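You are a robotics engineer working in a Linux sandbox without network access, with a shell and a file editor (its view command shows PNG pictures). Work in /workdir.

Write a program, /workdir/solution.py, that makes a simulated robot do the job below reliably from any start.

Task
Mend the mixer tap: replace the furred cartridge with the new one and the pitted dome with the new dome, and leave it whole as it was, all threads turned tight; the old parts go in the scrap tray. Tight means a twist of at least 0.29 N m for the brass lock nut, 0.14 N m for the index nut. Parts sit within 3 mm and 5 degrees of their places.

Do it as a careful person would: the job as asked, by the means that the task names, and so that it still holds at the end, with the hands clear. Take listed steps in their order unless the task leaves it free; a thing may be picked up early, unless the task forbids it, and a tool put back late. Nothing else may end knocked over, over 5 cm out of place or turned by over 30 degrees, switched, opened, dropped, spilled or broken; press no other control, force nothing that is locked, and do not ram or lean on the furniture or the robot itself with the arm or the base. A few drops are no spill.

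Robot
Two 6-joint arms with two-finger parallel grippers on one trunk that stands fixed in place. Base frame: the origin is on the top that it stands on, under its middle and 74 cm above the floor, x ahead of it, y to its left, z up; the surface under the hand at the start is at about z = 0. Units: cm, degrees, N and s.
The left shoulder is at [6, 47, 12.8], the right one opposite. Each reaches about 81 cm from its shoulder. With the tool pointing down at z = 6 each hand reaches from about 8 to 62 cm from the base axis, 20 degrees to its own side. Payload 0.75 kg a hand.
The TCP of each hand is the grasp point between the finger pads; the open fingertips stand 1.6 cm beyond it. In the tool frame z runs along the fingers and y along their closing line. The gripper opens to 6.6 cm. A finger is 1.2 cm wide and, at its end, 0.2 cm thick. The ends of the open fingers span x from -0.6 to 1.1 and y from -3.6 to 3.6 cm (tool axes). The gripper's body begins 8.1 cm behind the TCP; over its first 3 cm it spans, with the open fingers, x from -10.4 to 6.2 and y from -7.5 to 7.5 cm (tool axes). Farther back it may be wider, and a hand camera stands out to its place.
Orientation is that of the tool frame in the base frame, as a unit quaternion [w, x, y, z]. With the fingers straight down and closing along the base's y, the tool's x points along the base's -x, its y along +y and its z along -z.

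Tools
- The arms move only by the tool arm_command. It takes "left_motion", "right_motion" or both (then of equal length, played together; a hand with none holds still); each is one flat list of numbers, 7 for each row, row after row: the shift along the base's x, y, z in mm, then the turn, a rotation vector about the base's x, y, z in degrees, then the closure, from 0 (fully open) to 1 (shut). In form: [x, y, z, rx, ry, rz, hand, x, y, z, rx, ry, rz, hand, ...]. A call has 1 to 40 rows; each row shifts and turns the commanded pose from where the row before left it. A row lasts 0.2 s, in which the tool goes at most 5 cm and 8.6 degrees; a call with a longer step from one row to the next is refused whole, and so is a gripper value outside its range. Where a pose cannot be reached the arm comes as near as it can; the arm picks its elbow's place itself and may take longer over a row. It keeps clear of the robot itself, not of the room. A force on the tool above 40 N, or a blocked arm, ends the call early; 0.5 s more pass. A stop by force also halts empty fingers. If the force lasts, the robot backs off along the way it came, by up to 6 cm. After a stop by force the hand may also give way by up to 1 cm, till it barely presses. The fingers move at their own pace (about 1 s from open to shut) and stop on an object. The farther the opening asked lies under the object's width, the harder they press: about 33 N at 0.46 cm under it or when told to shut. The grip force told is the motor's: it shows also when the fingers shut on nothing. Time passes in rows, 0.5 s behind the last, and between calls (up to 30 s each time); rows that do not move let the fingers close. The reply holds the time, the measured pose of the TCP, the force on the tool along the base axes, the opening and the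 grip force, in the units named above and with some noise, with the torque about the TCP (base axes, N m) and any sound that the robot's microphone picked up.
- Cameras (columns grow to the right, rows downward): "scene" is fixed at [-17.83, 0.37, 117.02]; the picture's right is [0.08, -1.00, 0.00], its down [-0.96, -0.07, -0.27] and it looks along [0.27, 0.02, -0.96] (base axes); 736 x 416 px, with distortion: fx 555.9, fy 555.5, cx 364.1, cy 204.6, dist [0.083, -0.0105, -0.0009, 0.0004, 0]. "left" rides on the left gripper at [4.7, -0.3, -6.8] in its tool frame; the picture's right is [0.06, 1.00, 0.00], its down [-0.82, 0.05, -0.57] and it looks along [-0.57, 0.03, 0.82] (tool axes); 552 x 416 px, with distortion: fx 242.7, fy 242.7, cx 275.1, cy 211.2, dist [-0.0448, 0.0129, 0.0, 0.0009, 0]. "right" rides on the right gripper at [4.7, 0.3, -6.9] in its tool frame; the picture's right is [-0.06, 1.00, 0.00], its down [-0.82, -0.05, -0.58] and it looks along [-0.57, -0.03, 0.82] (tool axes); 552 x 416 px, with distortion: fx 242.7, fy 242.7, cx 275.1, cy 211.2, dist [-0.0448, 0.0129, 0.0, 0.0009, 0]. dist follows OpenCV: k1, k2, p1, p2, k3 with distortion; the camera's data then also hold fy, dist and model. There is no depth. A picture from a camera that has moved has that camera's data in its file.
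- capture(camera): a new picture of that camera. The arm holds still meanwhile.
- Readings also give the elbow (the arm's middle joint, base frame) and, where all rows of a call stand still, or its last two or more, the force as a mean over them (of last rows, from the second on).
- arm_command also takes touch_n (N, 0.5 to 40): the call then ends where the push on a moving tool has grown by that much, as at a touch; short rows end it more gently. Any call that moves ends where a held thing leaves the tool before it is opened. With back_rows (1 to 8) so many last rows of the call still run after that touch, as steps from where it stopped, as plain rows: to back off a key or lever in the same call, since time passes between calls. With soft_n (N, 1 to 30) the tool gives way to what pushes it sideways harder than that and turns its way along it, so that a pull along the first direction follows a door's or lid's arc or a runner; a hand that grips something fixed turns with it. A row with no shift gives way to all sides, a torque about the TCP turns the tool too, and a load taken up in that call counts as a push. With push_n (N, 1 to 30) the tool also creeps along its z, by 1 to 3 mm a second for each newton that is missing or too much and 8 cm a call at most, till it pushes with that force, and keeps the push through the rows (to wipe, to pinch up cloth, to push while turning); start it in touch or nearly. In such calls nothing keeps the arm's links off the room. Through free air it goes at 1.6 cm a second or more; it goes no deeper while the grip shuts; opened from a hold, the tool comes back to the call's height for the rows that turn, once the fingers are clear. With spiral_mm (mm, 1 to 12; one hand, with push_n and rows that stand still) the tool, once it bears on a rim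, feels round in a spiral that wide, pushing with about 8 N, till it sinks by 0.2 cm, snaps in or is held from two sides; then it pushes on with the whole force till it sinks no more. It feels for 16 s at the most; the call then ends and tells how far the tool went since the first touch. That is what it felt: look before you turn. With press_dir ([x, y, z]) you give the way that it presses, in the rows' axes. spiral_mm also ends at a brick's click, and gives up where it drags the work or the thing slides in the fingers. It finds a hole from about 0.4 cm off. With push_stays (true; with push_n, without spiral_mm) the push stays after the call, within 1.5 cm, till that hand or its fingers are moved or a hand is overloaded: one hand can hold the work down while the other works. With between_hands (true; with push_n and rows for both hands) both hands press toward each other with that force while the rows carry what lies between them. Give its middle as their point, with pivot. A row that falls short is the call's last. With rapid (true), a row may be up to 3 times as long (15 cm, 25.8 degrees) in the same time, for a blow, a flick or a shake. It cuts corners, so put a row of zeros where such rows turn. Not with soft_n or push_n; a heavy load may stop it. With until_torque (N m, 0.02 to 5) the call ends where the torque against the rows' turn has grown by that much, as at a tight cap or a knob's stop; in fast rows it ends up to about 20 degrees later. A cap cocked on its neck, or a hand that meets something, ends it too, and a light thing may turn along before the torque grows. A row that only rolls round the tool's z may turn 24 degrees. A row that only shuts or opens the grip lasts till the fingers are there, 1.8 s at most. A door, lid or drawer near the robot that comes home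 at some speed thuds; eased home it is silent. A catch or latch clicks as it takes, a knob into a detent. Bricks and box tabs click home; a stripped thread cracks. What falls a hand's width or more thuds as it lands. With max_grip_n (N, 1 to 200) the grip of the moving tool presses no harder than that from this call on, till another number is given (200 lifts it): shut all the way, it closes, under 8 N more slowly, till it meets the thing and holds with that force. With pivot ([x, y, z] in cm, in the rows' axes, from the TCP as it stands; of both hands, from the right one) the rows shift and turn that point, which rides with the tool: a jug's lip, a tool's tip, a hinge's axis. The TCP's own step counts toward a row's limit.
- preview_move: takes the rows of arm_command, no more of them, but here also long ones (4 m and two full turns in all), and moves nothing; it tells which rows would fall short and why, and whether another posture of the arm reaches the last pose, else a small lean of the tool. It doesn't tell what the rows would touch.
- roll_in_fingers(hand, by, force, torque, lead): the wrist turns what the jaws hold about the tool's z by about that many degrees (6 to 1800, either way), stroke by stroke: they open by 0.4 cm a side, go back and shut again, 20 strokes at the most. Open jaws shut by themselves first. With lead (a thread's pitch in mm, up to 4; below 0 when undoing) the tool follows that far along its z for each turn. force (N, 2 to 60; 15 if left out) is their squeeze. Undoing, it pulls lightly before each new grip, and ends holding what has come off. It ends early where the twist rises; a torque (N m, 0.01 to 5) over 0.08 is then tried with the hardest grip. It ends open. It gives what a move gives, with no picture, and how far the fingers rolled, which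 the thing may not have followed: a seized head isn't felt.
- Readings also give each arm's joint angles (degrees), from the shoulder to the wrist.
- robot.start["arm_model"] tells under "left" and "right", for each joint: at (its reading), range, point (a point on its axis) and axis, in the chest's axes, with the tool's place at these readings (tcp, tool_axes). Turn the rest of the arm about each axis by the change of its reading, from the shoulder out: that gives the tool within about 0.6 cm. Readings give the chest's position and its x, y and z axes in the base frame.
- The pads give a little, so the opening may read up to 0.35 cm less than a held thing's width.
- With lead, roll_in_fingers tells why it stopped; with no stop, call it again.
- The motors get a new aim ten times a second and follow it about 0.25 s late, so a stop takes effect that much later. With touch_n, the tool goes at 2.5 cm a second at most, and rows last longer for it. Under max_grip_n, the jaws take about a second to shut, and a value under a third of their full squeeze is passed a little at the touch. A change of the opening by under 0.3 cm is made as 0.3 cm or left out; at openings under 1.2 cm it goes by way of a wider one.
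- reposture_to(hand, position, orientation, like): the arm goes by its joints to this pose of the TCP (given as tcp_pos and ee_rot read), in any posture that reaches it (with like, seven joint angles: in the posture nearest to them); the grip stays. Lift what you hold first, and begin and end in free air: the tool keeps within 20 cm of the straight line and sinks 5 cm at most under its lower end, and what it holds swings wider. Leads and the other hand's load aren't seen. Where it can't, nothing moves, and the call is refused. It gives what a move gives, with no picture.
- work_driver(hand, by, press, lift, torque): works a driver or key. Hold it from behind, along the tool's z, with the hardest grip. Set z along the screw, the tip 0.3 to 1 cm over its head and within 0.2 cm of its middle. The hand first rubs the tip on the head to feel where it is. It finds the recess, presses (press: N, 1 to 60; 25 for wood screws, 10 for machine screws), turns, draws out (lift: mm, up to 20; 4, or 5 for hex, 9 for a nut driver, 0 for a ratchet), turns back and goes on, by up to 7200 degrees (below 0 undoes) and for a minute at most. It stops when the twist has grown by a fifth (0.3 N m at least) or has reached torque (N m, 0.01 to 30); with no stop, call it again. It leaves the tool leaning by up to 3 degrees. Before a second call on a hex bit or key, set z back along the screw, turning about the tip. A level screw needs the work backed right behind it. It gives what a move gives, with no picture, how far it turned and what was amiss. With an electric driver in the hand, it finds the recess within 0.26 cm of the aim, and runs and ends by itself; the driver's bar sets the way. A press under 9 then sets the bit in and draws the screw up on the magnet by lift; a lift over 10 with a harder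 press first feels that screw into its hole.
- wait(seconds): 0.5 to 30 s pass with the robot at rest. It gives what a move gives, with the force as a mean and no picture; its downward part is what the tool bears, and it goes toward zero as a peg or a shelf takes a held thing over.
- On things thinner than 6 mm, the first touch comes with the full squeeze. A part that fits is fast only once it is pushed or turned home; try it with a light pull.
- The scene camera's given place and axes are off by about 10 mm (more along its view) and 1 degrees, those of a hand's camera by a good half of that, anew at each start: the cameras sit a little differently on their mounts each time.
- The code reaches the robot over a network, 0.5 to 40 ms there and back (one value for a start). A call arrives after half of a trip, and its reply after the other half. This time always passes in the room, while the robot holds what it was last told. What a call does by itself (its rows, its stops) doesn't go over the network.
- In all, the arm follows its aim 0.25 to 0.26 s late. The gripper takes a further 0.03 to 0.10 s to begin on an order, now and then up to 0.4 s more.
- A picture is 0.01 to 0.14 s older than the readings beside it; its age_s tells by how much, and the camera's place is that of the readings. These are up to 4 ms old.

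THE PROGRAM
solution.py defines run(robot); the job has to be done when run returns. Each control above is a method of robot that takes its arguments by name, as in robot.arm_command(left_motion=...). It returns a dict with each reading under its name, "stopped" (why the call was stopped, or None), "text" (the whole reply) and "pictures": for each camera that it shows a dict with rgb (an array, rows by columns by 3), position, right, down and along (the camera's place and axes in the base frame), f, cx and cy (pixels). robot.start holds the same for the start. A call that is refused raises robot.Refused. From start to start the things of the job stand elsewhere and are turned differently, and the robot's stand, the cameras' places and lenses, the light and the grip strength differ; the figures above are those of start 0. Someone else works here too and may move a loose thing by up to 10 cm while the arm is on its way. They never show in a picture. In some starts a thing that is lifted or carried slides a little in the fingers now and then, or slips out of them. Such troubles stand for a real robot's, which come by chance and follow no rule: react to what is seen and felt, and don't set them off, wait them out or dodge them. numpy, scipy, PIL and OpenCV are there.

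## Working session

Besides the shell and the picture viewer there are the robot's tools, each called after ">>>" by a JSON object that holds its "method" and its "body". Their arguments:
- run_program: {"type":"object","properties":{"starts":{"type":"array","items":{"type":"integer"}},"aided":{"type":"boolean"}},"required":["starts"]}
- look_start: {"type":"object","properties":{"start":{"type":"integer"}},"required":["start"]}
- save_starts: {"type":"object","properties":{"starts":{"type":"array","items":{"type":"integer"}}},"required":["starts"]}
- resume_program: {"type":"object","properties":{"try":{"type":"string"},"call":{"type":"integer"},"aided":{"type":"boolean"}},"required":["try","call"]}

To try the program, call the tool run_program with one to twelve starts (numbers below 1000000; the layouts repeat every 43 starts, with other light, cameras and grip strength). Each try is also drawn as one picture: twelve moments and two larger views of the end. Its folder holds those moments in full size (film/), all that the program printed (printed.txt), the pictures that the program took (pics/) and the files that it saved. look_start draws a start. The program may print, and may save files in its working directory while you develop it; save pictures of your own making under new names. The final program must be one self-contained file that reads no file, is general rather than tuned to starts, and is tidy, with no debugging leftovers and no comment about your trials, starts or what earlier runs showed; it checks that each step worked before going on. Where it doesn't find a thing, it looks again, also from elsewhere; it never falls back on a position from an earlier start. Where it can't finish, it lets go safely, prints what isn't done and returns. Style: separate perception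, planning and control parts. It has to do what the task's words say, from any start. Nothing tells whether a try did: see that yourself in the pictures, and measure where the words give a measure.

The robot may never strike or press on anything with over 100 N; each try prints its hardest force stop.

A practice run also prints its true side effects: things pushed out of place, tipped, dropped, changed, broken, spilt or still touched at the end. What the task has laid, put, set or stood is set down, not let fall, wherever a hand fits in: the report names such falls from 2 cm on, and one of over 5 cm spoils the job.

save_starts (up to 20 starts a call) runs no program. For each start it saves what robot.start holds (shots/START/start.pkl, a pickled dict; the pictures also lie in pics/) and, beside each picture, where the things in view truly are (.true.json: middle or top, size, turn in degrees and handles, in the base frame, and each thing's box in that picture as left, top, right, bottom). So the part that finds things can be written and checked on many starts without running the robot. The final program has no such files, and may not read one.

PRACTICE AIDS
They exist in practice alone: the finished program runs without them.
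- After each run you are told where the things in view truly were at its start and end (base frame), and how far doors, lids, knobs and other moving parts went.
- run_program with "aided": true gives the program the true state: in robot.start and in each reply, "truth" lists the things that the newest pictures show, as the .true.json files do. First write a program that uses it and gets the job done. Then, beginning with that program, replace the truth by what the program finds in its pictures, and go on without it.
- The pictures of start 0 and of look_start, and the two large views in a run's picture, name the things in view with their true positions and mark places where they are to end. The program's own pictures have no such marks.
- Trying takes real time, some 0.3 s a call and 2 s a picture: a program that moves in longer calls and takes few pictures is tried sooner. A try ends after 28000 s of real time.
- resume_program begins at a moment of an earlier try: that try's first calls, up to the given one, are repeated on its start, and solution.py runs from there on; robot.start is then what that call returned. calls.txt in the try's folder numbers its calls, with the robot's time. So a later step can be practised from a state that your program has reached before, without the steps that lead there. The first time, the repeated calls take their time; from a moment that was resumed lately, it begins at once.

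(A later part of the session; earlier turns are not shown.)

```bash
cd /workdir/dev; cat p1_see.py | sed -n 1,560p
```

```text
# ======================================================================================
# Perception
# ======================================================================================


def ramp(values, low, high):
    return np.clip((values - low) / (high - low), 0.0, 1.0)


def sample(image, pixels):
    """The image at these pixels, interpolated; 0 outside it. An image of bytes reads from 0 to 1."""
    flat = np.asarray(pixels, np.float32).reshape(-1, 2)
    width = 1024
    padded = np.resize(flat, (-(-max(len(flat), 1) // width) * width, 2)).reshape(-1, width, 2)
    values = cv2.remap(image, padded, None, cv2.INTER_LINEAR, borderMode=cv2.BORDER_CONSTANT, borderValue=0)
    values = values.reshape(-1, *image.shape[2:])[:len(flat)].reshape(*np.shape(pixels)[:-1], *image.shape[2:])
    return values / np.float32(255) if image.dtype == np.uint8 else values


def square_grid(reach, step):
    side = np.arange(-int(reach / step), int(reach / step) + 1) * step
    return np.stack(np.meshgrid(side, side), -1)


def level_grid(reach, step):
    return np.pad(square_grid(reach, step), ((0, 0), (0, 0), (0, 1)))


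def grown(mask, size):
    return cv2.dilate(mask.astype(np.uint8), np.ones((size, size), np.uint8)) > 0


def opened(mask, size):
    return cv2.morphologyEx(mask.astype(np.uint8), cv2.MORPH_OPEN, np.ones((size, size), np.uint8)) > 0


def closed(mask, size):
    return ~opened(~mask, size)


def convex(mask):
    hull = cv2.convexHull(cv2.findNonZero(mask.astype(np.uint8)))
    return cv2.fillConvexPoly(np.zeros(mask.shape, np.uint8), hull, 1) > 0


def patches(mask):
    """The connected parts of a mask."""
    count, labels = cv2.connectedComponents(mask.astype(np.uint8))
    return [labels == label for label in range(1, count)]


class View:
    """A picture with its camera: colours relative to the wooden top, and the run of its edges."""

    def __init__(self, rgb, lens, camera, covered=(), joints=None):
        self.lens, self.camera, self.joints = lens, camera, joints
        self.rgb = cv2.GaussianBlur(np.ascontiguousarray(rgb, np.uint8), (0, 0), 0.7)
        mask = np.full(rgb.shape[:2], 255, np.uint8)
        for polygon in covered:
            cv2.fillPoly(mask, [np.round(polygon).astype(np.int32)], 0)
        self.open = cv2.erode(mask, np.ones((7, 7), np.uint8), borderValue=0)
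        tone = np.log(self.rgb + np.float32(8))
        self.paints = self._paints(tone)
        dx, dy = (cv2.Sobel(tone, cv2.CV_32F, *order, scale=1 / 8) for order in ((1, 0), (0, 1)))
        run = np.stack([(dx * dx - dy * dy).mean(2), (2 * dx * dy).mean(2), (dx * dx + dy * dy).mean(2)], -1)
        run = cv2.GaussianBlur(run, (0, 0), 0.7)
        self.grain = run[..., :2] / (run[..., 2:] + 0.05 ** 2) * (self.open[..., None] > 0)

    def _paints(self, tone):
        blue, green = tone[..., 2] - tone[..., 0], tone[..., 1] - tone[..., 0]
        wood = (blue > -1.1) & (blue < -0.45) & (np.abs(green - 0.38 * blue) < 0.1) & (self.open > 0)
        wood_blue, wood_green = (np.median(blue[wood]), np.median(green[wood])) if wood.sum() > 500 else (-0.73, -0.28)
        self.blueness = cool = blue - wood_blue
        tint = green - wood_green - 0.42 * cool
        paints = {
            "wood": ramp(np.abs(cool), 0.33, 0.23) * ramp(np.abs(tint), 0.10, 0.05),
            "grey": ramp(cool, 0.18, 0.33) * ramp(cool, 1.05, 0.85) * ramp(np.abs(tint), 0.16, 0.10),
            "blue": ramp(cool, 0.8, 1.05) * ramp(tint, -0.25, -0.12),
            "red": ramp(tint, -0.12, -0.25),
            "green": ramp(tint, 0.04, 0.11) * ramp(cool, 0.12, 0.3) * ramp(cool, 1.1, 0.9),
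            "brass": ramp(tint, 0.05, 0.12) * ramp(cool, 0.2, 0.0),
        }
        light = tone.mean(2)
        light -= np.median(light[wood] if wood.any() else light)
        paints["white"] = paints["grey"] * ramp(light, -0.2, 0.0)
        paints["mirror"] = np.maximum(paints["grey"], ramp(light, -0.9, -1.2))  # of the ceiling or of the hand
        return {name: (paint * self.open).astype(np.uint8) for name, paint in paints.items()}

    def pixels(self, points):
        local = self.camera.to_local(points)
        return np.where(local[..., 2:] > 1.0, self.lens.project(local), -1e4)

    def shows(self, paint, points):
        return sample(self.paints[paint], self.pixels(points))

    def sees(self, points):
        return sample(self.open, self.pixels(points))

    def edges_near(self, pixels, normals, reach):
        """The strongest edge across each normal: its place, and whether there is one."""
        steps = np.arange(-reach - 0.75, reach + 0.76, 0.25)
        colours = sample(self.rgb, pixels[:, None] + normals[:, None] * steps[:, None])
        contrast = np.linalg.norm(colours[:, 6:] - colours[:, :-6], axis=2)
        contrast = cv2.GaussianBlur(contrast, (5, 1), 0)
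        best = contrast.argmax(1)
        peaked = (best > 0) & (best < contrast.shape[1] - 1)
        found = peaked & (contrast.max(1) > 0.035) & (sample(self.open, pixels) > 0.9)
        return pixels + normals * steps[3:-3][best][:, None], found


class Shape:
    """A turned part standing on z = 0. A row of its profile, from the foot to the top's middle,
    is (radius, height, whether a rim shows there, the paint up to the next row). `bars` are
    further straight edges; `bore` is the radius of a hole that tells it from things of like outline."""

    SPACING = 0.2

    def __init__(self, profile, bars=(), bore=0.0):
        corners = np.array([row[:2] for row in profile], float)
        self.radii, self.heights = corners.T
        self.radius, self.height = self.radii.max(), self.heights.max()
        self.face = self.heights[self.radii > 0.5 * self.radius].max()
        self.bars, self.bore = np.array(bars, float), bore
        self.size = max(self.height, 2 * self.radius)
        self.angle_step = min(45.0 / self.size, 10.0)  # fine enough for a search
        steps = np.diff(corners, axis=0)
        normals = np.vstack([[0, -1], unit(steps[:, ::-1] * [1, -1]), [0, 1]])
        self.rings = [(self._ring(r, z, self.SPACING), rim, normals[k:k + 2])
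                      for k, (r, z, rim, _) in enumerate(profile) if r > 0]
        self.walls = np.array([(*point, -step[0] / step[1]) for corner, step in zip(corners, steps) if step[1] > 0.3
                               for point in self._along(corner, step, self.SPACING)])
        painted = {}
        for corner, step, normal, (_, _, _, paint) in zip(corners, steps, normals[1:], profile):
            for r, z in self._along(corner, step, 0.3 * self.radius) if paint else ():
                ring = self._ring(r, z, 0.3 * self.radius)
                painted.setdefault(paint, []).append(np.c_[ring, unit(ring * [1, 1, 0]) * normal[0] + UP * normal[1]])
        self.patches = {paint: np.hsplit(np.vstack(rings), 2) for paint, rings in painted.items()}

    @staticmethod
    def _along(first, step, spacing):
        count = int(np.linalg.norm(step) / spacing) + 1
        return first + step * (np.arange(count)[:, None] + 0.5) / count

    @staticmethod
    def _ring(radius, z, spacing):
        count = max(8, int(2 * np.pi * radius / spacing))
        angles = 2 * np.pi * (np.arange(count) + 0.5) / count
        return np.c_[radius * np.cos(angles), radius * np.sin(angles), np.full(count, z)]

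    def in_sight(self, points, eye):
        """Which of these points of the part it doesn't hide itself."""
        way = points[:, None] + unit(eye - points)[:, None] * np.geomspace(0.1, 8, 14)[:, None]
        outer = np.interp(way[..., 2], self.heights + np.arange(len(self.heights)) * 1e-6, self.radii, 0, 0)
        return ~(np.linalg.norm(way[..., :2], axis=2) < outer - 0.03).any(1)

    def painted(self, eye):
        """For each paint that faces `eye`, the points that show it."""
        painted = {}
        for paint, (points, normals) in self.patches.items():
            shown = self.in_sight(points, eye) & ((unit(eye - points) * normals).sum(1) > 0.4)
            if shown.mean() > 0.2:
                painted[paint] = points[shown]
        return painted

    def outline(self, eye):
        """Points of the edges that show from `eye`, and the edges' directions there."""
        points, runs = [], []
        for ring, rim, normals in self.rings:
            sight = eye - ring
            facing = np.c_[(sight[:, :2] * unit(ring[:, :2])).sum(1), sight[:, 2]] @ normals.T > 0
            points.append(ring[rim | (facing[:, 0] != facing[:, 1])])
            runs.append(np.cross(UP, points[-1]))
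        r, z, slope = self.walls.T
        cosine = (r + slope * (z - eye[2])) / max(np.linalg.norm(eye[:2]), 1e-3)
        grazed = np.abs(cosine) < 1
        for side in (1, -1):
            angle = np.arctan2(eye[1], eye[0]) + side * np.arccos(cosine[grazed])
            outward = np.c_[np.cos(angle), np.sin(angle)]
            points.append(np.c_[outward * r[grazed, None], z[grazed]])
            runs.append(np.cross(np.c_[outward, slope[grazed]], points[-1] - eye))
        for first, last in self.bars:
            points.append(self._along(first, last - first, self.SPACING))
            runs.append(np.tile(last - first, (len(points[-1]), 1)))
        points, runs = np.vstack(points), unit(np.vstack(runs))
        shown = self.in_sight(points, eye)
        return points[shown], runs[shown]


def shoulder(radius, height, rounding, paint, steps=3):
    """Profile rows of a rounded edge, from the wall to just short of the top face."""
    return [(radius - rounding * (1 - np.cos(a)), height - rounding * (1 - np.sin(a)), False, paint)
            for a in np.arange(steps) * np.pi / 2 / steps]


def dome_shape(wall, top, bore=0.0):
    return Shape([(2.55, 0, True, None), (2.78, 0, True, wall), *shoulder(2.78, 4.4, 1.2, top, 5),
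                  (1.58, 4.4, False, top), (1.3, 4.4, True, None)], bore=bore)


def cartridge_shape(head, stem):
    return Shape([(1.75, 0, True, None), (1.75, 2.85, bool(head), head), (1.75, 5.05, False, head),
                  (1.6, 5.2, False, head), (1.2, 5.2, False, head), (1.2, 6.3, False, head), (1.1, 6.4, False, head),
                  (0.46, 6.4, True, stem), (0.46, 8.3, False, stem), (0.22, 8.45, False, stem),
                  (0.22, 10.0, False, None)])


class Part:
    """A part of the tap: how high its foot sits on the tap, and where and how wide it is gripped."""

    def __init__(self, name, shape, seat, grip, width):
        self.name, self.shape, self.seat, self.grip, self.width = name, shape, seat, grip, width
        self.opening = min(MAX_OPENING, width + 1.7)


INDEX_NUT = Part("index nut", Shape([
    (0.3, 0, True, None), (1.2, 0, True, None), *shoulder(1.2, 1.6, 0.3, None, 2), (0.9, 1.6, True, "red"),
    (0.65, 1.6, True, None), (0.48, 1.6, True, "blue"), (0, 1.6, False, None)]), seat=19.7, grip=2.0, width=2.3)
LEVER = Part("lever", Shape([
    (0.5, 0, True, None), (2.18, 0, True, None), *shoulder(2.18, 2.4, 0.4, None, 2), (1.85, 2.4, True, "mirror"),
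    (0.3, 2.4, True, None)], bars=[[(2.5, y, 2.1), (9, y, 3.3)] for y in (1, -1)]), seat=17.3, grip=2.0, width=4.34)
LOCK_NUT = Part("lock nut", Shape([
    (2.0, 0, True, None), (2.36, 0, True, None), (2.36, 3.3, True, "brass"), (1.35, 3.3, True, None)]),
    seat=13.0, grip=2.7, width=4.7)
OLD_DOME = Part("pitted dome", dome_shape("green", "green"), seat=12.9, grip=3.0, width=5.35)
NEW_DOME = Part("new dome", dome_shape(None, "grey", bore=1.3), seat=12.9, grip=3.0, width=5.35)
OLD_CARTRIDGE = Part("furred cartridge", cartridge_shape(None, "brass"), seat=10.6, grip=5.5, width=3.37)
NEW_CARTRIDGE = Part("new cartridge", cartridge_shape("blue", None), seat=10.6, grip=5.5, width=3.37)
TAP_BODY = Shape([(2.7, 0, False, None), (2.7, 12.9, True, None), (2.0, 12.9, False, "brass"),
                  (2.0, 13.9, True, "brass"), (1.8, 13.9, True, None)])
MAST_FOOT = Shape([(5.1, 0, True, "grey"), (5.1, 4.2, True, "grey"), (4.5, 4.2, False, None), (3.6, 4.2, False, None),
                   (3.6, 7.0, False, None)])
MAST_PLACE = np.array([-0.2, 0.0, 0.0])
BOARD_HEIGHT, BOARD_HALF, SPOUT_HEADING = 4.3, np.array([4.5, 7.8]), 120.0
TRAY_FLOOR, TRAY_RIM, TRAY_HALF = 0.4, 2.5, 6.2

Sighting = namedtuple("Sighting", "pose score")


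def standing(point, yaw=0.0):
    return Pose(np.array(point, float), turn(UP * yaw))


def resting(shape, spot, attitude):
    """The pose of a part that rests on an end or on its side, with its middle over `spot`."""
    axis = attitude[:, 2]
    height = shape.radius if abs(axis[2]) < 0.5 else shape.height / 2
    return Pose(spot + UP * height - axis * shape.height / 2, attitude)


def drawn(view, shape, pose):
    """The part's outline at `pose`: points in its own frame, their pixels and the normals there."""
    points, runs = shape.outline(pose.to_local(view.camera.p))
    pixels = view.pixels(pose.to_world(points))
    along = view.pixels(pose.to_world(points + 0.01 * runs)) - pixels
    along /= np.linalg.norm(along, axis=1, keepdims=True) + 1e-9
    return points, pixels, np.c_[along[:, 1], -along[:, 0]]


def edge_match(view, pixels, normals):
    """How well the picture's edges run along an outline; leading axes of `pixels` are hypotheses."""
    doubled = np.c_[normals[:, 0] ** 2 - normals[:, 1] ** 2, 2 * normals[:, 0] * normals[:, 1]]
    seen = np.maximum(sample(view.open, pixels).sum(-1), 0.6 * len(normals) + 1)
    return (sample(view.grain, pixels) * doubled).sum((-1, -2)) / seen


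def paint_share(view, paint, points):
    """How much of these points shows the paint; leading axes of `points` are hypotheses."""
    pixels = view.pixels(points)
    seen = np.maximum(sample(view.open, pixels).sum(-1), 0.6 * points.shape[-2] + 1e-3)
    return sample(view.paints[paint], pixels).sum(-1) / seen


def judge(view, shape, pose):
    """From 0 to 1: how well both the outline and the colours of the part show at `pose`."""
    painted = shape.painted(pose.to_local(view.camera.p))
    for chrome in ("grey", "mirror") if on_side(pose) else ():
        painted.pop(chrome, None)  # it mirrors the wood then
    colour = min((paint_share(view, paint, pose.to_world(points)) for paint, points in painted.items()), default=1.0)
    points, pixels, normals = drawn(view, shape, pose)
    score = max(edge_match(view, pixels, normals), 0.0) * ramp(colour, 0.1, 0.55)
    if shape.bore and not leans(pose):
        hole = np.linalg.norm(points[:, :2], axis=1) < shape.bore + 0.05
        score *= ramp(edge_match(view, pixels[hole], normals[hole]), 0.1, 0.5)
    return float(score)


def align(view, shape, pose, reach, depth):
    """Shift the part across the line of sight, and by up to `depth` along it, to the best match."""
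    _, pixels, normals = drawn(view, shape, pose)
    middle = view.camera.to_local(pose.to_world(UP * shape.face))
    centre, distance = view.lens.project(middle), np.linalg.norm(middle)
    reach *= view.lens.f / max(middle[2], 3.0)
    shifts = square_grid(reach + 1.5, max(1.2, reach / 12)).reshape(-1, 2)
    steps = min(int(depth / distance / 0.035), 10)
    best = (-1.0, 1.0, np.zeros(2))
    for scale in 1 + 0.035 * np.arange(-steps, steps + 1):
        scores = edge_match(view, centre + (pixels - centre) / scale + shifts[:, None], normals)
        if scores.max() > best[0]:
            best = (scores.max(), scale, shifts[scores.argmax()])
    moved = unit(view.lens.rays(centre + best[2])[0]) * distance * best[1]
    return pose.shifted(view.camera.R @ (moved - middle))


def spin(views, shape, pose, reach=180.0):
    """Turn the part about its own axis to where its bars match best."""
    poses = [Pose(pose.p, pose.R @ turn(UP * angle)) for angle in np.arange(-reach, reach, 1.5)]
    points = np.vstack([np.linspace(first, last, 20) for first, last in shape.bars])
    runs = np.repeat(shape.bars[:, 1] - shape.bars[:, 0], 20, axis=0)
    inside = np.linspace(*shape.bars.mean(0), 20)

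    def match(view, turned):
        pixels = view.pixels(turned.to_world(points))
        along = view.pixels(turned.to_world(points + 1e-3 * runs)) - pixels
        normals = along[:, ::-1] * [1, -1] / (np.linalg.norm(along, axis=1, keepdims=True) + 1e-9)
        return edge_match(view, pixels, normals) + paint_share(view, "grey", turned.to_world(inside))

    return max(poses, key=lambda turned: sum(match(view, turned) for view in views))


def refine(views, shape, pose, prior, spread):
    """Fit the outline to the edges. `spread`: how far the place and the turn may lie from `prior`."""
    spread = np.maximum(np.asarray(spread, float), 1e-3)
    middle = UP * shape.face

    def moved(x):
        rotation = turn(x[3:]) @ pose.R
        return Pose(pose.to_world(middle) + x[:3] - rotation @ middle, rotation)

    def misfit(x):
        now = moved(x)
        gaps = np.concatenate([((view.pixels(now.to_world(points)) - edges) * normals).sum(1)
                               for view, points, edges, normals in pairs])
        stray = np.r_[now.to_world(middle) - prior.to_world(middle), rotvec_of(now.R @ prior.R.T)] / spread
        return np.r_[np.sign(gaps) * np.sqrt(np.log1p((gaps / 0.7) ** 2)) * 0.7, stray]

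    x = np.zeros(6)
    for reach in (3.0, 2.0, 1.5):
        pairs = []
        for view in views:
            points, pixels, normals = drawn(view, shape, moved(x))
            edges, found = view.edges_near(pixels, normals, reach)
            pairs.append((view, points[found], edges[found], normals[found]))
        x = least_squares(misfit, x, x_scale=np.minimum(spread, [0.3, 0.3, 0.3, 3, 3, 3]), max_nfev=12).x
    return moved(x)


def colour_seeds(view, shape, near, reach, count):
    """Places around `near`, on its level, where the part's colours stand out from their surroundings."""
    places = level_grid(reach, 0.25 * shape.radius) + near.p
    shown = view.sees(places + near.R[:, 2] * shape.face) > 0
    turned = Pose(np.zeros(3), near.R)
    around = turned.to_world([level(a) * 1.6 * shape.radius + UP * shape.face for a in range(0, 360, 30)])
    contrast = np.zeros(places.shape[:2], np.float32)
    for paint, (points, _) in shape.patches.items():
        points = turned.to_world(points[::len(points) // 40 + 1])
        scores = [paint_share(view, paint, some + points) - 0.6 * paint_share(view, paint, some + around)
                  for some in np.array_split(places[shown][:, None], shown.sum() // 2000 + 1)]
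        contrast[shown] += np.concatenate(scores) / len(shape.patches)
    peaks = np.argwhere((contrast >= cv2.dilate(contrast, np.ones((5, 5), np.uint8))) & (contrast > 0.15))
    peaks = sorted(map(tuple, peaks), key=lambda peak: -contrast[peak])[:count]
    return [Pose(places[peak], near.R) for peak in peaks]


def find(view, shape, near, reach, depth=0.3, count=6, guesses=()):
    """Sightings of a part within `reach` of the pose `near` and `depth` of its level, the best first."""
    sightings = []
    for seed in [*guesses, *colour_seeds(view, shape, near, reach, count)]:
        pose = align(view, shape, seed, 0.3 * shape.radius, depth)
        if len(shape.bars):
            pose = spin([view], shape, pose)
        spread = [3, 3, depth / 2, 0, 0, 10 if len(shape.bars) else 0]
        pose = refine([view], shape, pose, Pose(seed.p, pose.R), spread)
        sightings.append(Sighting(pose, judge(view, shape, pose)))
    return sorted(sightings, key=lambda sighting: -sighting.score)


def most_seen(sightings):
    """The pose that the sightings agree on best, given a list of them for each view; or None."""
    def support(one):
        agreeing = [[seen.score for seen in some if np.linalg.norm(seen.pose.p - one.pose.p) < 1.5]
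                    for some in sightings]
        return one.score + sum(max(scores, default=0) for scores in agreeing)

    best = max(itertools.chain(*sightings), key=support, default=None)
    return best and best.pose


def find_held(view, shape, expected):
    """A sighting of the held part, in a frame at the fingers whose x is level and whose y is their closing line.

    The part may have slid across that line or tipped about it."""
    slides = np.array([(x, 0, z) for x in np.arange(-1.2, 1.21, 0.1) for z in np.arange(-1.8, 1.0, 0.14)])
    swivel = 10 if len(shape.bars) else 0
    centred = Pose(expected.p * [1, 0, 1] - [0, expected.R[1, 2] * shape.height / 2 * by_ends(expected), 0], expected.R)
    options = []
    for tilt in (0, 4, -4, 9, -9, 15, -15):
        pose = Pose(np.zeros(3), turn([0, tilt, 0])) @ centred
        for _ in range(2 if swivel else 1):
            points, _, normals = drawn(view, shape, pose)
            matches = edge_match(view, view.pixels(pose.to_world(points) + slides[:, None]), normals)
            pose = pose.shifted(slides[matches.argmax()])
            if swivel:
                pose = spin([view], shape, pose, 15.0)
        pose = refine([view], shape, pose, pose, [1, 0.1, 1, 0.5, 1.5, swivel])
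        options.append((Sighting(pose, judge(view, shape, pose)), abs(tilt)))
    return max(options, key=lambda option: option[0].score - 0.006 * option[1])[0]


def find_on_tap(view, shape, seat, rise):
    """The best sighting of a part on the tap's axis, at most `rise` above its seat."""
    poses = [seat.shifted(UP * z) for z in np.arange(0.0, rise + 0.01, 0.3)]
    if len(shape.bars):
        poses = [spin([view], shape, pose, 9.0) for pose in poses]
    poses = sorted(poses, key=lambda pose: -judge(view, shape, pose))[:4]
    fits = [refine([view], shape, pose, pose, [0.08, 0.08, 0.3, 0, 0, 5 if len(shape.bars) else 0]) for pose in poses]
    return max((Sighting(pose, judge(view, shape, pose)) for pose in fits), key=lambda sighting: sighting.score)


def best_fit(views, shape, poses, shifts, spread):
    """The best sighting in all views together, from trying each of these poses with each of these shifts."""
    options = []
    for pose in poses:
        matches = 0.0
        for view in views:
            points, _, normals = (some[::3] for some in drawn(view, shape, pose))
            matches += edge_match(view, view.pixels(pose.to_world(points) + shifts[:, None]), normals)
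        options.append((matches.max(), pose.shifted(shifts[matches.argmax()])))
    sightings = []
    for _, pose in sorted(options, key=lambda option: -option[0])[:6]:
        if len(shape.bars) and not on_side(pose):
            pose = spin(views, shape, pose)
        for _ in range(2):
            pose = refine(views, shape, pose, pose, spread)
        sightings.append(Sighting(pose, np.mean([judge(view, shape, pose) for view in views])))
    return max(sightings, key=lambda sighting: sighting.score)


def find_leaning(views, shape, seat, rise):
    """The best sighting of a part that may lean on the tap, at most `rise` above its seat; upright in case of doubt."""
    step, swivel = shape.angle_step, 5 if len(shape.bars) else 0
    rises = UP * np.arange(0, rise, 0.2)[:, None]
    upright = best_fit(views, shape, [seat], rises, [0.08, 0.08, 0.3, 0, 0, swivel])
    tilts = [(x, y, 0) for x, y in square_grid(5 * step, step).reshape(-1, 2) if np.hypot(x, y) < 5.1 * step]
    shifts = (level_grid(1.0, 0.2).reshape(-1, 1, 3) + rises).reshape(-1, 3)
    leaning = best_fit(views, shape, [Pose(seat.p, turn(tilt) @ seat.R) for tilt in tilts], shifts,
                       [0.5, 0.5, 0.5, step, step, swivel])
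    return upright if upright.score > leaning.score - 0.06 else leaning


def find_fallen(views, shape, spot):
    """The pose of a part that covers `spot`, upright, on its side or upside down; or None."""
    if len(shape.bars):
        on_sides = [turn([0, 7, 0]) @ turn([side, 0, 0]) for side in (90, -90)]
        reach, tips = 2.6, [np.eye(3), turn([0, -175, 0]), *on_sides]
    else:
        flat_topped = shape.face == shape.height
        reach, tips = 0.6, [turn([tip, 0, 0]) for tip in ((0, 90, 180) if flat_topped else (0, 90))]
    shifts = level_grid(shape.size / 2 + reach, 0.2).reshape(-1, 3)
    sightings = []
    for tip in tips:
        pointed = len(shape.bars) or abs(tip[2, 2]) < 0.5
        yaws = np.arange(0, 360 if pointed else 1, shape.angle_step)
        poses = [resting(shape, spot, turn(UP * yaw) @ tip) for yaw in yaws]
        sightings.append(best_fit(views, shape, poses, shifts, [0.5, 0.5, 0.2, 0, 0, 5 if pointed else 0]))
    best = max(sightings, key=lambda sighting: sighting.score + (0.0 if leans(sighting.pose) else 0.1))
    return best.pose if best.score > min(0.28, 0.52 / np.sqrt(shape.size)) else None  # short outlines match by chance


def find_covered(views, vacant, shape):
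    """The middles of the patches among the `vacant` places where all views show a thing no bigger than the part."""
    step, largest = 0.3, 5 * shape.size * shape.radius
    low, high = vacant.min(0), vacant.max(0)
    places = level_grid((high - low).max() / 2, step) + at_height((low + high) / 2, shape.radius)
    seen = np.sum([view.sees(places) > 0.9 for view in views], 0) >= 2
    free = np.max([view.shows(paint, places) for view in views for paint in ("wood", "red")], 0) > 0.5
    covered = seen & ~free & (cKDTree(vacant[:, :2]).query(places[..., :2])[0] < 0.75)
    return [places[patch].mean(0) for patch in patches(covered) if 0.5 < patch.sum() * step ** 2 < largest]


def spot_is_bare(view, shape, pose):
    grid = level_grid(shape.radius + 1.5, 0.4)
    disc = grid[np.linalg.norm(grid, axis=2) < shape.radius + 1.5]
    under_bars = [np.linspace(first, last, 12) * [1, 1, 0] for first, last in shape.bars]
    return paint_share(view, "wood", pose.to_world(np.vstack([disc, *under_bars]))) > 0.93


def find_tray(views, near, reach):
    """The red tray's pose, or None unless the pictures show all of its rim."""
    step = 0.25
    places = level_grid(reach, step) + at_height(near, TRAY_RIM)
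    red, wood = (np.max([view.shows(paint, places) for view in views], 0) > 0.5 for paint in ("red", "wood"))
    unseen = np.max([view.sees(places) for view in views], 0) < 0.5
    red &= ~wood
    if not red.any():
        return None
    tray = max(patches(grown(red, 3)), key=np.sum) & red
    centre, sides, angle = cv2.minAreaRect(places[tray][:, :2].astype(np.float32))
    cut_off = grown(tray, 3)[unseen].sum() * step > 12
    if cut_off or min(sides) < 2 * TRAY_HALF - 0.5 or max(sides) > 2 * TRAY_HALF + 4:
        return None
    return standing((*centre, 0), angle + (90 if sides[1] > sides[0] else 0))


def finger_shadows(lens, mount, opening):
    """The two parts of a hand camera's picture that the fingers cover."""
    shadows = []
    for side in (1, -1):
        corners = np.array([[-2.7, 0.6, -5.4], [-0.1, 0, 1.6], [0.9, 0, 1.6], [0.9, 0.2, 1.55], [1.85, 2.3, -3.2]])
        pixels = lens.project(mount.to_local((corners + [0, opening / 2, 0]) * [1, side, 1]))
        heel = pixels[1] + unit(pixels[0] - pixels[1]) * 900
        outer = pixels[-1] + [[side * 25, -22], [side * 900, -60], [side * 900, 900]]
        shadows.append(np.vstack([heel, pixels[1:], outer]))
    return shadows


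class Calibration:
    """Finds an arm's errors, and the tap's place, from pictures of the fingers and of the tap."""

    FINGER_EDGES = [([0.886, 0.198, 1.54], [1.83, 2.285, -3.2], np.linspace(0.03, 0.7, 14), 1),
                    ([0.856, 0.007, 1.596], [-0.074, -0.007, 1.565], np.linspace(0.25, 0.75, 5), -1),
                    ([-0.097, -0.006, 1.608], [-2.647, 0.709, -5.373], np.linspace(0.02, 0.9, 16), -1)]
    SCREWS = np.array([[x, y, BOARD_HEIGHT] for x in (3.4, -3.4) for y in (6.6, -6.6)])
    SPREAD = np.array([1.5, 1, 1, 3, 2, 3, 0.6, 0.5, 0.6, 0.4, 0.4, 0.4])

    def __init__(self, model):
        self.model = model
        self.finger_marks, self.marks = None, []
        self.tap, self.tap_guess, self.tap_spread = np.zeros(3), np.zeros(3), np.ones(3)

    def expect_tap(self, pose, spread, yaw_spread):
        self.tap = np.r_[pose.p[:2], heading(pose.R[:, 0])]
        self.tap_guess, self.tap_spread = self.tap.copy(), np.array([spread, spread, yaw_spread])

    def tap_pose(self, tap=None):
        x, y, yaw = self.tap if tap is None else tap
        return standing((x, y, 0), yaw)

    def _finger_outline(self, mount, opening):
        """Pixels along the fingers' edges, and the outward normals there."""
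        points, runs = [], []
        for side, (first, last, shares, outward) in itertools.product((1, -1), self.FINGER_EDGES):
            run = np.subtract(last, first)
            points.append((first + run * shares[:, None] + [0, opening / 2, 0]) * [1, side, 1])
            runs.append(np.tile(run * [1, side, 1] * side * outward * 1e-3, (len(shares), 1)))
        points, runs = np.vstack(points), np.vstack(runs)
        pixels = self.model.lens.project(mount.to_local(points))
        along = unit(self.model.lens.project(mount.to_local(points + runs)) - pixels)
        return pixels, along[:, ::-1] * [1, -1]

    def fit_fingers(self, rgb, opening):
        """Place the camera on the hand by the fingers' edges; returns the share of them that fits."""
        grey = cv2.GaussianBlur(rgb.astype(np.float32).mean(2), (0, 0), 0.7)
        tone, mount = np.log(grey + 15), self.model.given_mount

        def contrast(shift):
            pixels, normals = self._finger_outline(mount.shifted(shift), opening)
            return np.clip(sample(tone, pixels + 4 * normals) - sample(tone, pixels - 4 * normals), -0.2, 0.7).mean()
```

```bash
cd /workdir/runs; grep -A24 "> discard pitted" 082_start403/log.txt | cut -c1-220 | head -30; n=$(grep "come to its place" 082_start403/log.txt | head -1| awk '{print $1}'); awk -v n=$n '$1>n-24 && $1<n+3' 082_start403/steps.txt | cut -c1-200; ls 082_start403/pics | sed -n 1,6p; ls ../dev/*.py
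```

```text
 298 > discard pitted dome
 298  > detach pitted dome
 298   > grip_on_tap pitted dome 72.99
 315    see_on_tap pitted dome -> [18.88 -4.72 12.78]/120 s0.52 TRUE [18.9 -5.  12.9] tilt 0 err [ 0.04  0.   -0.12]
 338    !! TROUBLE in grip_on_tap the hand doesn't come to its place p [19.51 -4.87 19.4 ] w 6.6
 338  > free_hand
 342  > detach pitted dome
 342   > grip_on_tap pitted dome 72.99
 354    find_leaning [42, 43, 44] [18.87 -4.73 12.89]/120 s0.19 tilt 0 dir -155 mid [18.87 -4.73 15.09] [([18.9, -5.0, 15.1], 0)]
 354    see_on_tap pitted dome -> None s0.52
 354  > pick pitted dome
 354   > stand_up pitted dome
 354    > locate pitted dome
 354     > seek_fallen pitted dome [18.94 -4.72  0.  ]/0
 364      areas [31.1, 0.8, 47.9, 12.5] largest 77
 364      find_covered [45, 46, 47] [(34.0, -9.0), (4.3, -4.0), (28.2, 8.0), (15.2, 7.2)]
 379      find_fallen [48, 49, 50] [15.19  7.16  0.  ] [14.84  6.74  4.71]/y-180/t0 s0.15 all ['0.00', '0.04', '0.15'] mid [14.84  6.74  2.51] [([18.9, -5.0, 15.1], 0)] 2s NO
 395      find_fallen [51, 52, 53] [ 4.3  -4.03  0.  ] [ 1.18 -0.85  4.58]/y-180/t0 s0.15 all ['0.00', '0.07', '0.15'] mid [ 1.18 -0.85  2.38] [([18.9, -5.0, 15.1], 0)] 2s NO
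 405      find_fallen [54, 55] [34.03 -9.    0.  ] [39.22 -8.58  2.81]/side-171 s0.07 all ['0.00', '0.07', '0.07'] mid [37.04 -8.93  2.81] [([18.9, -5.0, 15.1], 0)] 2s NO
 420      areas [58.3, 1.8, 0.7, 91.6] largest 77
 420      find_covered [57, 58, 59] [(36.3, -9.6), (25.0, -11.0), (49.0, -6.6)]
 434      find_fallen [60, 61, 62] [ 25.03 -10.98   0.  ] [ 28.02 -13.88   4.32]/y-180/t0 s0.19 all ['0.00', '0.16', '0.19'] mid [ 28.02 -13.88   2.12] [([18.9, -5.0, 15.1], 0)] 2s NO
 444      find_fallen [63, 64] [36.26 -9.64  0.  ] [37.03 -8.87  2.68]/side17 s0.10 all ['0.00', '0.10', '0.04'] mid [39.14 -8.24  2.68] [([18.9, -5.0, 15.1], 0)] 2s NO
 453      areas [] largest 77
 453      find_covered [66] []
316 r go/glide/travel/travel [18.95 -4.72 23.76] j6 1 F [-2.2 -5.2 -3. ] tw -0.09 w 6.60 lag [ 0.16 -0.55 -0.84  0.03 -0.1  -0.37]
317 r go/glide/travel/travel [19.25 -4.71 19.68] j6 1 F [3.7 7.2 4.9] tw 0.08 w 6.60 lag [ 0.3  -1.54  0.93  0.55 -0.65 -0.01]
318 r settle/glide/travel/travel [19.39 -4.83 19.51] j6 1 F [3.7 7.8 5.7] tw 0.01 w 6.60 lag [ 0.45 -1.18  0.44  0.76 -0.03 -0.43]
319 r settle/glide/travel/travel [19.32 -4.83 19.6 ] j6 0 F [ 1.6 -5.3  1.1] tw 0.07 w 6.60 lag [ 0.66 -0.36 -0.36  1.04 -0.14 -0.03]
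320 r settle/glide/travel/travel [19.39 -4.77 19.49] j6 0 F [ 5.5  4.7 10.2] tw 0.16 w 6.60 lag [ 1.   -0.31  0.54  1.21  0.07  0.53]
321 r settle/glide/travel/travel [19.41 -4.76 19.48] j6 1 F [ 5.1 -2.1  6.4] tw 0.26 w 6.60 lag [ 1.33 -0.23  0.51  1.2   0.2   0.73]
322 r settle/glide/travel/travel [19.41 -4.76 19.48] j6 1 F [6.8 1.1 6.7] tw 0.30 w 6.60 lag [ 1.51 -0.15  0.51  1.2   0.42  0.87]
323 r settle/glide/travel/travel [19.49 -4.86 19.45] j6 1 F [ 6.5 -2.2  5.4] tw 0.31 w 6.60 lag [ 1.55 -0.15  0.56  1.43  0.36  0.63]
324 r settle/glide/travel/travel [19.46 -4.93 19.43] j6 0 F [ 5.1 -0.8  5.1] tw 0.14 w 6.60 lag [ 1.51 -0.16  0.54  1.5   0.15  0.09]
325 r settle/glide/travel/travel [19.47 -4.92 19.42] j6 1 F [5.7 1.9 9.3] tw 0.25 w 6.60 lag [ 1.52 -0.18  0.55  1.51 -0.15  0.82]
326 r settle/glide/travel/travel [19.59 -4.87 19.29] j6 1 F [7.6 4.9 7.7] tw 0.21 w 6.60 lag [ 1.64 -0.19  0.32  1.52  0.23  0.31]
327 r settle/glide/travel/travel [19.59 -4.88 19.29] j6 1 F [ 5.1 -4.   3.2] tw 0.08 w 6.60 lag [ 1.64 -0.35 -0.37  1.52  0.37 -0.24]
328 r settle/glide/travel/travel [19.52 -4.92 19.44] j6 1 F [5.9 1.  1.5] tw 0.02 w 6.60 lag [ 1.66 -1.35 -0.2   1.33  0.06  0.05]
329 r settle/glide/travel/travel [19.49 -4.99 19.46] j6 1 F [7.5 7.3 5.1] tw 0.19 w 6.60 lag [ 1.65 -1.04  0.23  1.32  0.25  0.38]
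330 r settle/glide/travel/travel [19.51 -4.96 19.45] j6 1 F [ 3.4 -6.1  3.1] tw 0.16 w 6.60 lag [ 1.66 -0.25 -0.15  1.33 -0.09  0.18]
331 r settle/glide/travel/travel [19.51 -4.95 19.45] j6 1 F [7.4 5.9 7.8] tw -0.00 w 6.60 lag [ 1.66 -0.97  0.18  1.33  0.25 -0.29]
332 r settle/glide/travel/travel [19.51 -4.94 19.44] j6 1 F [ 4.1 -5.3  3.2] tw 0.08 w 6.60 lag [ 1.65 -0.08 -0.35  1.33  0.27 -0.17]
333 r settle/glide/travel/travel [19.49 -4.82 19.4 ] j6 1 F [ 3.9 -3.8  3.8] tw 0.09 w 6.60 lag [ 1.6  -0.48  0.22  1.3  -0.26  0.03]
334 r settle/glide/travel/travel [19.51 -4.77 19.41] j6 1 F [7.4 7.6 6.6] tw 0.21 w 6.60 lag [ 1.64 -1.29  0.64  1.22  0.06  0.64]
335 r settle/glide/travel/travel [19.51 -4.82 19.42] j6 1 F [8.6 9.1 6.6] tw 0.20 w 6.60 lag [ 1.65 -1.27  0.65  1.23  0.15  0.4 ]
336 r settle/glide/travel/travel [19.49 -4.91 19.4 ] j6 0 F [7.2 5.6 6. ] tw 0.11 w 6.60 lag [ 1.63 -1.03  0.35  1.31  0.38  0.25]
337 r settle/glide/travel/travel [19.5  -4.89 19.41] j6 1 F [ 5.2 -4.8  1.9] tw 0.29 w 6.60 lag [ 1.63 -0.22 -0.14  1.31  0.3   0.49]
338 r settle/glide/travel/travel [19.51 -4.87 19.4 ] j6 1 F [ 5.4 -4.1  4.2] tw 0.20 w 6.60 lag [ 1.63 -0.35  0.03  1.32  0.14  0.29]
339 r free_hand/let_go/release/relax [19.51 -4.88 19.4 ] j6 1 F [3.6 3.8 4.8] tw 0.16 w 6.60 lag [ 0.37 -0.76  0.17  0.51  0.18  0.3 ]
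340 r let_go/release/open/rest [19.51 -4.88 19.4 ] j6 1 F [3.2 4.7 5. ] tw 0.16 w 6.60 lag [ 0.37 -0.76  0.17  0.51  0.18  0.3 ]
000_left.json
000_left.png
000_right.json
000_right.png
000_scene.json
000_scene.png
../dev/an_guard.py
../dev/an_guard2.py
../dev/an_mast.py
../dev/base.py
../dev/cam.py
../dev/e.py
../dev/e1.py
../dev/e2.py
../dev/e3.py
../dev/e34.py
../dev/e36.py
../dev/e39.py
../dev/e4.py
../dev/e40.py
../dev/e41.py
../dev/e42.py
../dev/e43.py
../dev/e44.py
../dev/e45.py
../dev/e46.py
../dev/e47.py
../dev/e48.py
../dev/e49.py
../dev/e50.py
../dev/e51.py
../dev/e52.py
../dev/e53.py
../dev/e54.py
../dev/e55.py
../dev/e56.py
../dev/ed.py
../dev/fing.py
../dev/kin.py
../dev/lay.py
../dev/lib.py
../dev/lv.py
../dev/mont.py
../dev/p0_geometry.py
../dev/p1_see.py
../dev/p2_plan.py
../dev/p3_arm.py
../dev/p4_hand.py
../dev/p5_job.py
../dev/pv.py
../dev/pz.py
../dev/q.py
../dev/q2.py
../dev/rl.py
../dev/see.py
../dev/study.py
../dev/summ.py
../dev/t1.py
../dev/t10.py
../dev/t11.py
../dev/t12.py
../dev/t13.py
../dev/t14.py
../dev/t15.py
../dev/t16.py
../dev/t17.py
../dev/t18.py
../dev/t2.py
../dev/t3.py
../dev/t4.py
../dev/t5.py
../dev/t6.py
../dev/t7.py
../dev/t8.py
../dev/t9.py
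../dev/t_l13.py
../dev/t_tall.py
../dev/t_tall2.py
../dev/t_tall3.py
../dev/x_barred.py
../dev/x_dev.py
../dev/x_early.py
../dev/x_exp.py
../dev/x_gap.py
../dev/x_guard.py
../dev/x_left.py
../dev/x_mast.py
../dev/x_p.py
../dev/x_probe.py
../dev/x_probe_twist.py
../dev/x_q.py
../dev/x_run.py
../dev/x_settle.py
../dev/x_slip.py
```

```bash
cd /workdir; cat dev/mont.py; ls runs/082_start403/pics | grep png | sed -n 40,50p; grep " TAP " runs/082_start403/log.txt; sed -n '/^29[0-9] /,/^317 /p' runs/082_start403/steps.txt | cut -c1-200; grep -B14 "> discard pitted" runs/082_start403/log.txt | cut -c1-200
```

```text
import sys,cv2,numpy as np,glob
out=sys.argv[1]; cols=int(sys.argv[2]); sc=float(sys.argv[3]); fs=sys.argv[4:]
ims=[]
for f in fs:
    im=cv2.imread(f); im=cv2.resize(im,None,fx=sc,fy=sc,interpolation=cv2.INTER_CUBIC if sc>1 else cv2.INTER_AREA)
    cv2.putText(im,f.split('/')[-1][:-4],(3,14),0,0.5,(0,255,255),1); ims.append(im)
h=max(i.shape[0] for i in ims); w=max(i.shape[1] for i in ims)
ims=[cv2.copyMakeBorder(i,0,h-i.shape[0],0,w-i.shape[1],0) for i in ims]
while len(ims)%cols: ims.append(np.zeros_like(ims[0]))
cv2.imwrite(out,np.vstack([np.hstack(ims[i:i+cols]) for i in range(0,len(ims),cols)]))
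1066_right.png
1072_right.png
1076_right.png
1080_right.png
1085_right.png
1090_right.png
1094_right.png
1100_right.png
1104_right.png
1108_right.png
1114_right.png
  67 TAP [18.94 -4.72  0.  ]/0 true [19. -5.  0.] lever 120.4 tray [ 23.58 -36.05   0.  ]/102 [23.7, -36.3, 1.3] [('new cartridge', array([ 27.81, -22.93,  -0.03]), [27.7, -23.3, 5.0]), ('new dome', array([ 28.11, -14.18,  -0.05]), [28.1, -14.5, 2.2])]
290 r park/set_down/slide/lean [ 39.71 -20.01   2.48] j6 -100 F [0.3 0.8 3. ] tw 0.03 w 4.20 lag [ 0.07 -0.41 -0.39  0.46  0.31 -0.64]
291 r park/set_down/slide/lean [ 39.8  -20.     2.41] j6 -100 F [-1.2 -1.9  2.9] tw -0.04 w 4.20 lag [ 0.02 -0.34 -0.71 -0.11  0.13 -0.09]
292 r park/set_down/slide/lean [ 39.78 -19.99   2.39] j6 -100 F [-1.6 -2.7  3.4] tw 0.07 w 4.20 lag [ 0.03 -0.18 -0.34  0.46  0.05  0.16]
293 r park/set_down/slide/lean [ 39.78 -19.99   2.39] j6 -100 F [-0.5 -0.6  8.5] tw 0.09 w 4.20 lag [ 0.06 -0.06 -0.14  0.12  0.06  0.22]
294 r park/set_down/release/relax [ 39.76 -19.99   2.38] j6 -100 F [-0.4 -1.1 -1.9] tw -0.08 w 4.20 lag [-0.04 -1.22 -0.69 -0.04 -0.01 -0.13]
295 r set_down/release/open/rest [ 39.75 -19.91   2.38] j6 -100 F [ 0.4  0.3 -2.1] tw -0.01 w 5.41 lag [-0.06 -1.2  -0.7  -0.15  0.18 -0.13]
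296 r set_down/glide/travel/travel [ 39.73 -19.77   6.11] j6 -103 F [-0.2  0.2 -3.8] tw -0.07 w 5.41 lag [-0.02 -1.67 -0.88 -0.21 -0.23 -0.2 ]
297 r measure/look/picture/rest [ 39.72 -19.77   6.11] j6 -103 F [-0.9  0.  -3.7] tw -0.03 w 5.41 lag [-0.04 -1.69 -0.85 -0.21 -0.3  -0.2 ]
299 r detach/grip_on_tap/open/rest [ 39.75 -19.73   6.19] j6 -103 F [ 2.1  2.4 -2.8] tw -0.07 w 6.60 lag [-0.06 -1.56 -0.89 -0.12 -0.14 -0.2 ]
300 r go/glide/travel/travel [ 39.69 -19.9   23.98] j6 -113 F [-0.3 -0.4 -3.1] tw -0.08 w 6.60 lag [-0.06 -1.15 -1.53  0.21  0.23 -0.62]
301 r detach/grip_on_tap/go/anchor [ 39.64 -19.88  24.01] j6 -113 F [-0.3 -0.9 -2.4] tw -0.03 w 6.60 lag [-0.04 -1.06 -0.39 -0.11 -0.26 -0.03]
302 r go/glide/travel/travel [18.85 -4.64 23.73] j6 1 F [-2.  -7.9 -3.8] tw 0.08 w 6.60 lag [ 0.15 -0.56 -1.06  0.02  0.12  0.38]
303 r go/glide/travel/travel [18.96 -4.77 22.41] j6 1 F [2.4 8.6 2.9] tw 0.06 w 6.60 lag [-0.31 -1.61 -0.39 -0.02  0.09  0.28]
304 r see_on_tap/look/picture/rest [18.96 -4.79 22.38] j6 1 F [3.  9.2 3.4] tw 0.04 w 6.60 lag [-0.29 -1.56 -0.52 -0.02  0.19  0.28]
306 r go/glide/travel/travel [18.96 -4.86 23.64] j6 1 F [-0.8 -6.1 -3.7] tw 0.02 w 6.60 lag [-0.32 -0.2  -1.86  0.08  0.73  0.28]
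307 r go/glide/travel/travel [19.03 -4.69 24.01] j6 -69 F [-1.  -4.8 -1.9] tw -0.05 w 6.60 lag [-0.24 -0.5  -0.93  0.12  0.02 -0.77]
308 r go/glide/travel/travel [19.04 -4.71 23.17] j6 -69 F [2.6 9.2 3. ] tw -0.07 w 6.60 lag [-0.23 -1.78 -0.08  0.19 -0.1  -0.72]
309 r see_on_tap/look/picture/rest [19.02 -4.73 23.15] j6 -69 F [2.1 9.  4.1] tw -0.07 w 6.60 lag [-0.24 -1.57 -0.44  0.18  0.23 -0.62]
311 r go/glide/travel/travel [19.02 -4.74 23.79] j6 -69 F [-2.  -7.5 -4.4] tw -0.05 w 6.60 lag [-0.23 -0.28 -1.41  0.19  0.44 -0.32]
312 r go/glide/travel/travel [18.91 -4.68 23.98] j6 71 F [-0.7 -4.7 -2.7] tw 0.06 w 6.60 lag [ 0.18 -0.5  -0.75 -0.03 -0.11  0.61]
313 r go/glide/travel/travel [19.03 -4.72 23.81] j6 71 F [2.4 7.7 6.9] tw 0.09 w 6.60 lag [ 0.17 -1.24  0.3   0.16 -0.1   0.27]
314 r see_on_tap/look/picture/rest [19.05 -4.73 23.8 ] j6 71 F [3.5 8.4 7.9] tw 0.11 w 6.60 lag [ 0.15 -1.23  0.26  0.25 -0.06  0.27]
316 r go/glide/travel/travel [18.95 -4.72 23.76] j6 1 F [-2.2 -5.2 -3. ] tw -0.09 w 6.60 lag [ 0.16 -0.55 -0.84  0.03 -0.1  -0.37]
317 r go/glide/travel/travel [19.25 -4.71 19.68] j6 1 F [3.7 7.2 4.9] tw 0.08 w 6.60 lag [ 0.3  -1.54  0.93  0.55 -0.65 -0.01]
 260       find 34 lever [[ 41.09 -14.41  -0.13]/98 s0.68, [ 41.09 -14.41  -0.13]/98 s0.68]
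 260    measure lever [ 41.15 -14.47  -0.08]/99 3.00 -> [ 41.09 -14.41  -0.13]/98 TRUE [ 41.18 -14.62   0.  ] tilt 0 err [-0.03 -0.08 -0.13]
 268    slide [ 41.09 -14.41   1.87]/y-56/t20 4.00 -> -0.17 p [ 41.  -14.5   1.7] F [-6.3 -4.5  1.1]
 272    close 30.00 -> 4.27
 275   inspect -> True lever hold [-0.56 -0.03  1.58] pitch -21.7 s0.65 TRUE [ 41.14 -14.61   3.3 ] tilt 1 err [-0.01 -0.09  0.06]
 275  > park
 275   plan_put [ 40. -20.   0.] -1.54 -> None
 275   plan_put [ 40. -20.   0.] -41.54 -> [ 40. -20.   0.]/-42
 281   spot_is_bare 36 True
 281   > set_down [ 40. -20.   0.]/-42
 285    inspect -> True lever hold [-0.39 -0.05  1.96] pitch -18.0 s0.49 TRUE [ 39.57 -20.22  -1.6 ] tilt 32 err [0.5  0.1  4.45]
 293    slide [ 39.76 -19.97   0.98]/y-199/t18 3.00 -> 1.41 p [ 39.78 -19.99   2.39] F [-0.5 -0.6  8.5]
 298       find 38 lever [[ 39.3  -19.58   0.02]/-41 s0.58, [ 39.3  -19.58   0.02]/-41 s0.58]
 298    measure lever [ 40.02 -20.01   0.  ]/-42 2.00 -> [ 39.3  -19.58   0.02]/-41 TRUE [ 39.34 -19.79   0.  ] tilt 0 err [ 0.02 -0.07  0.02]
 298 > discard pitted dome
```

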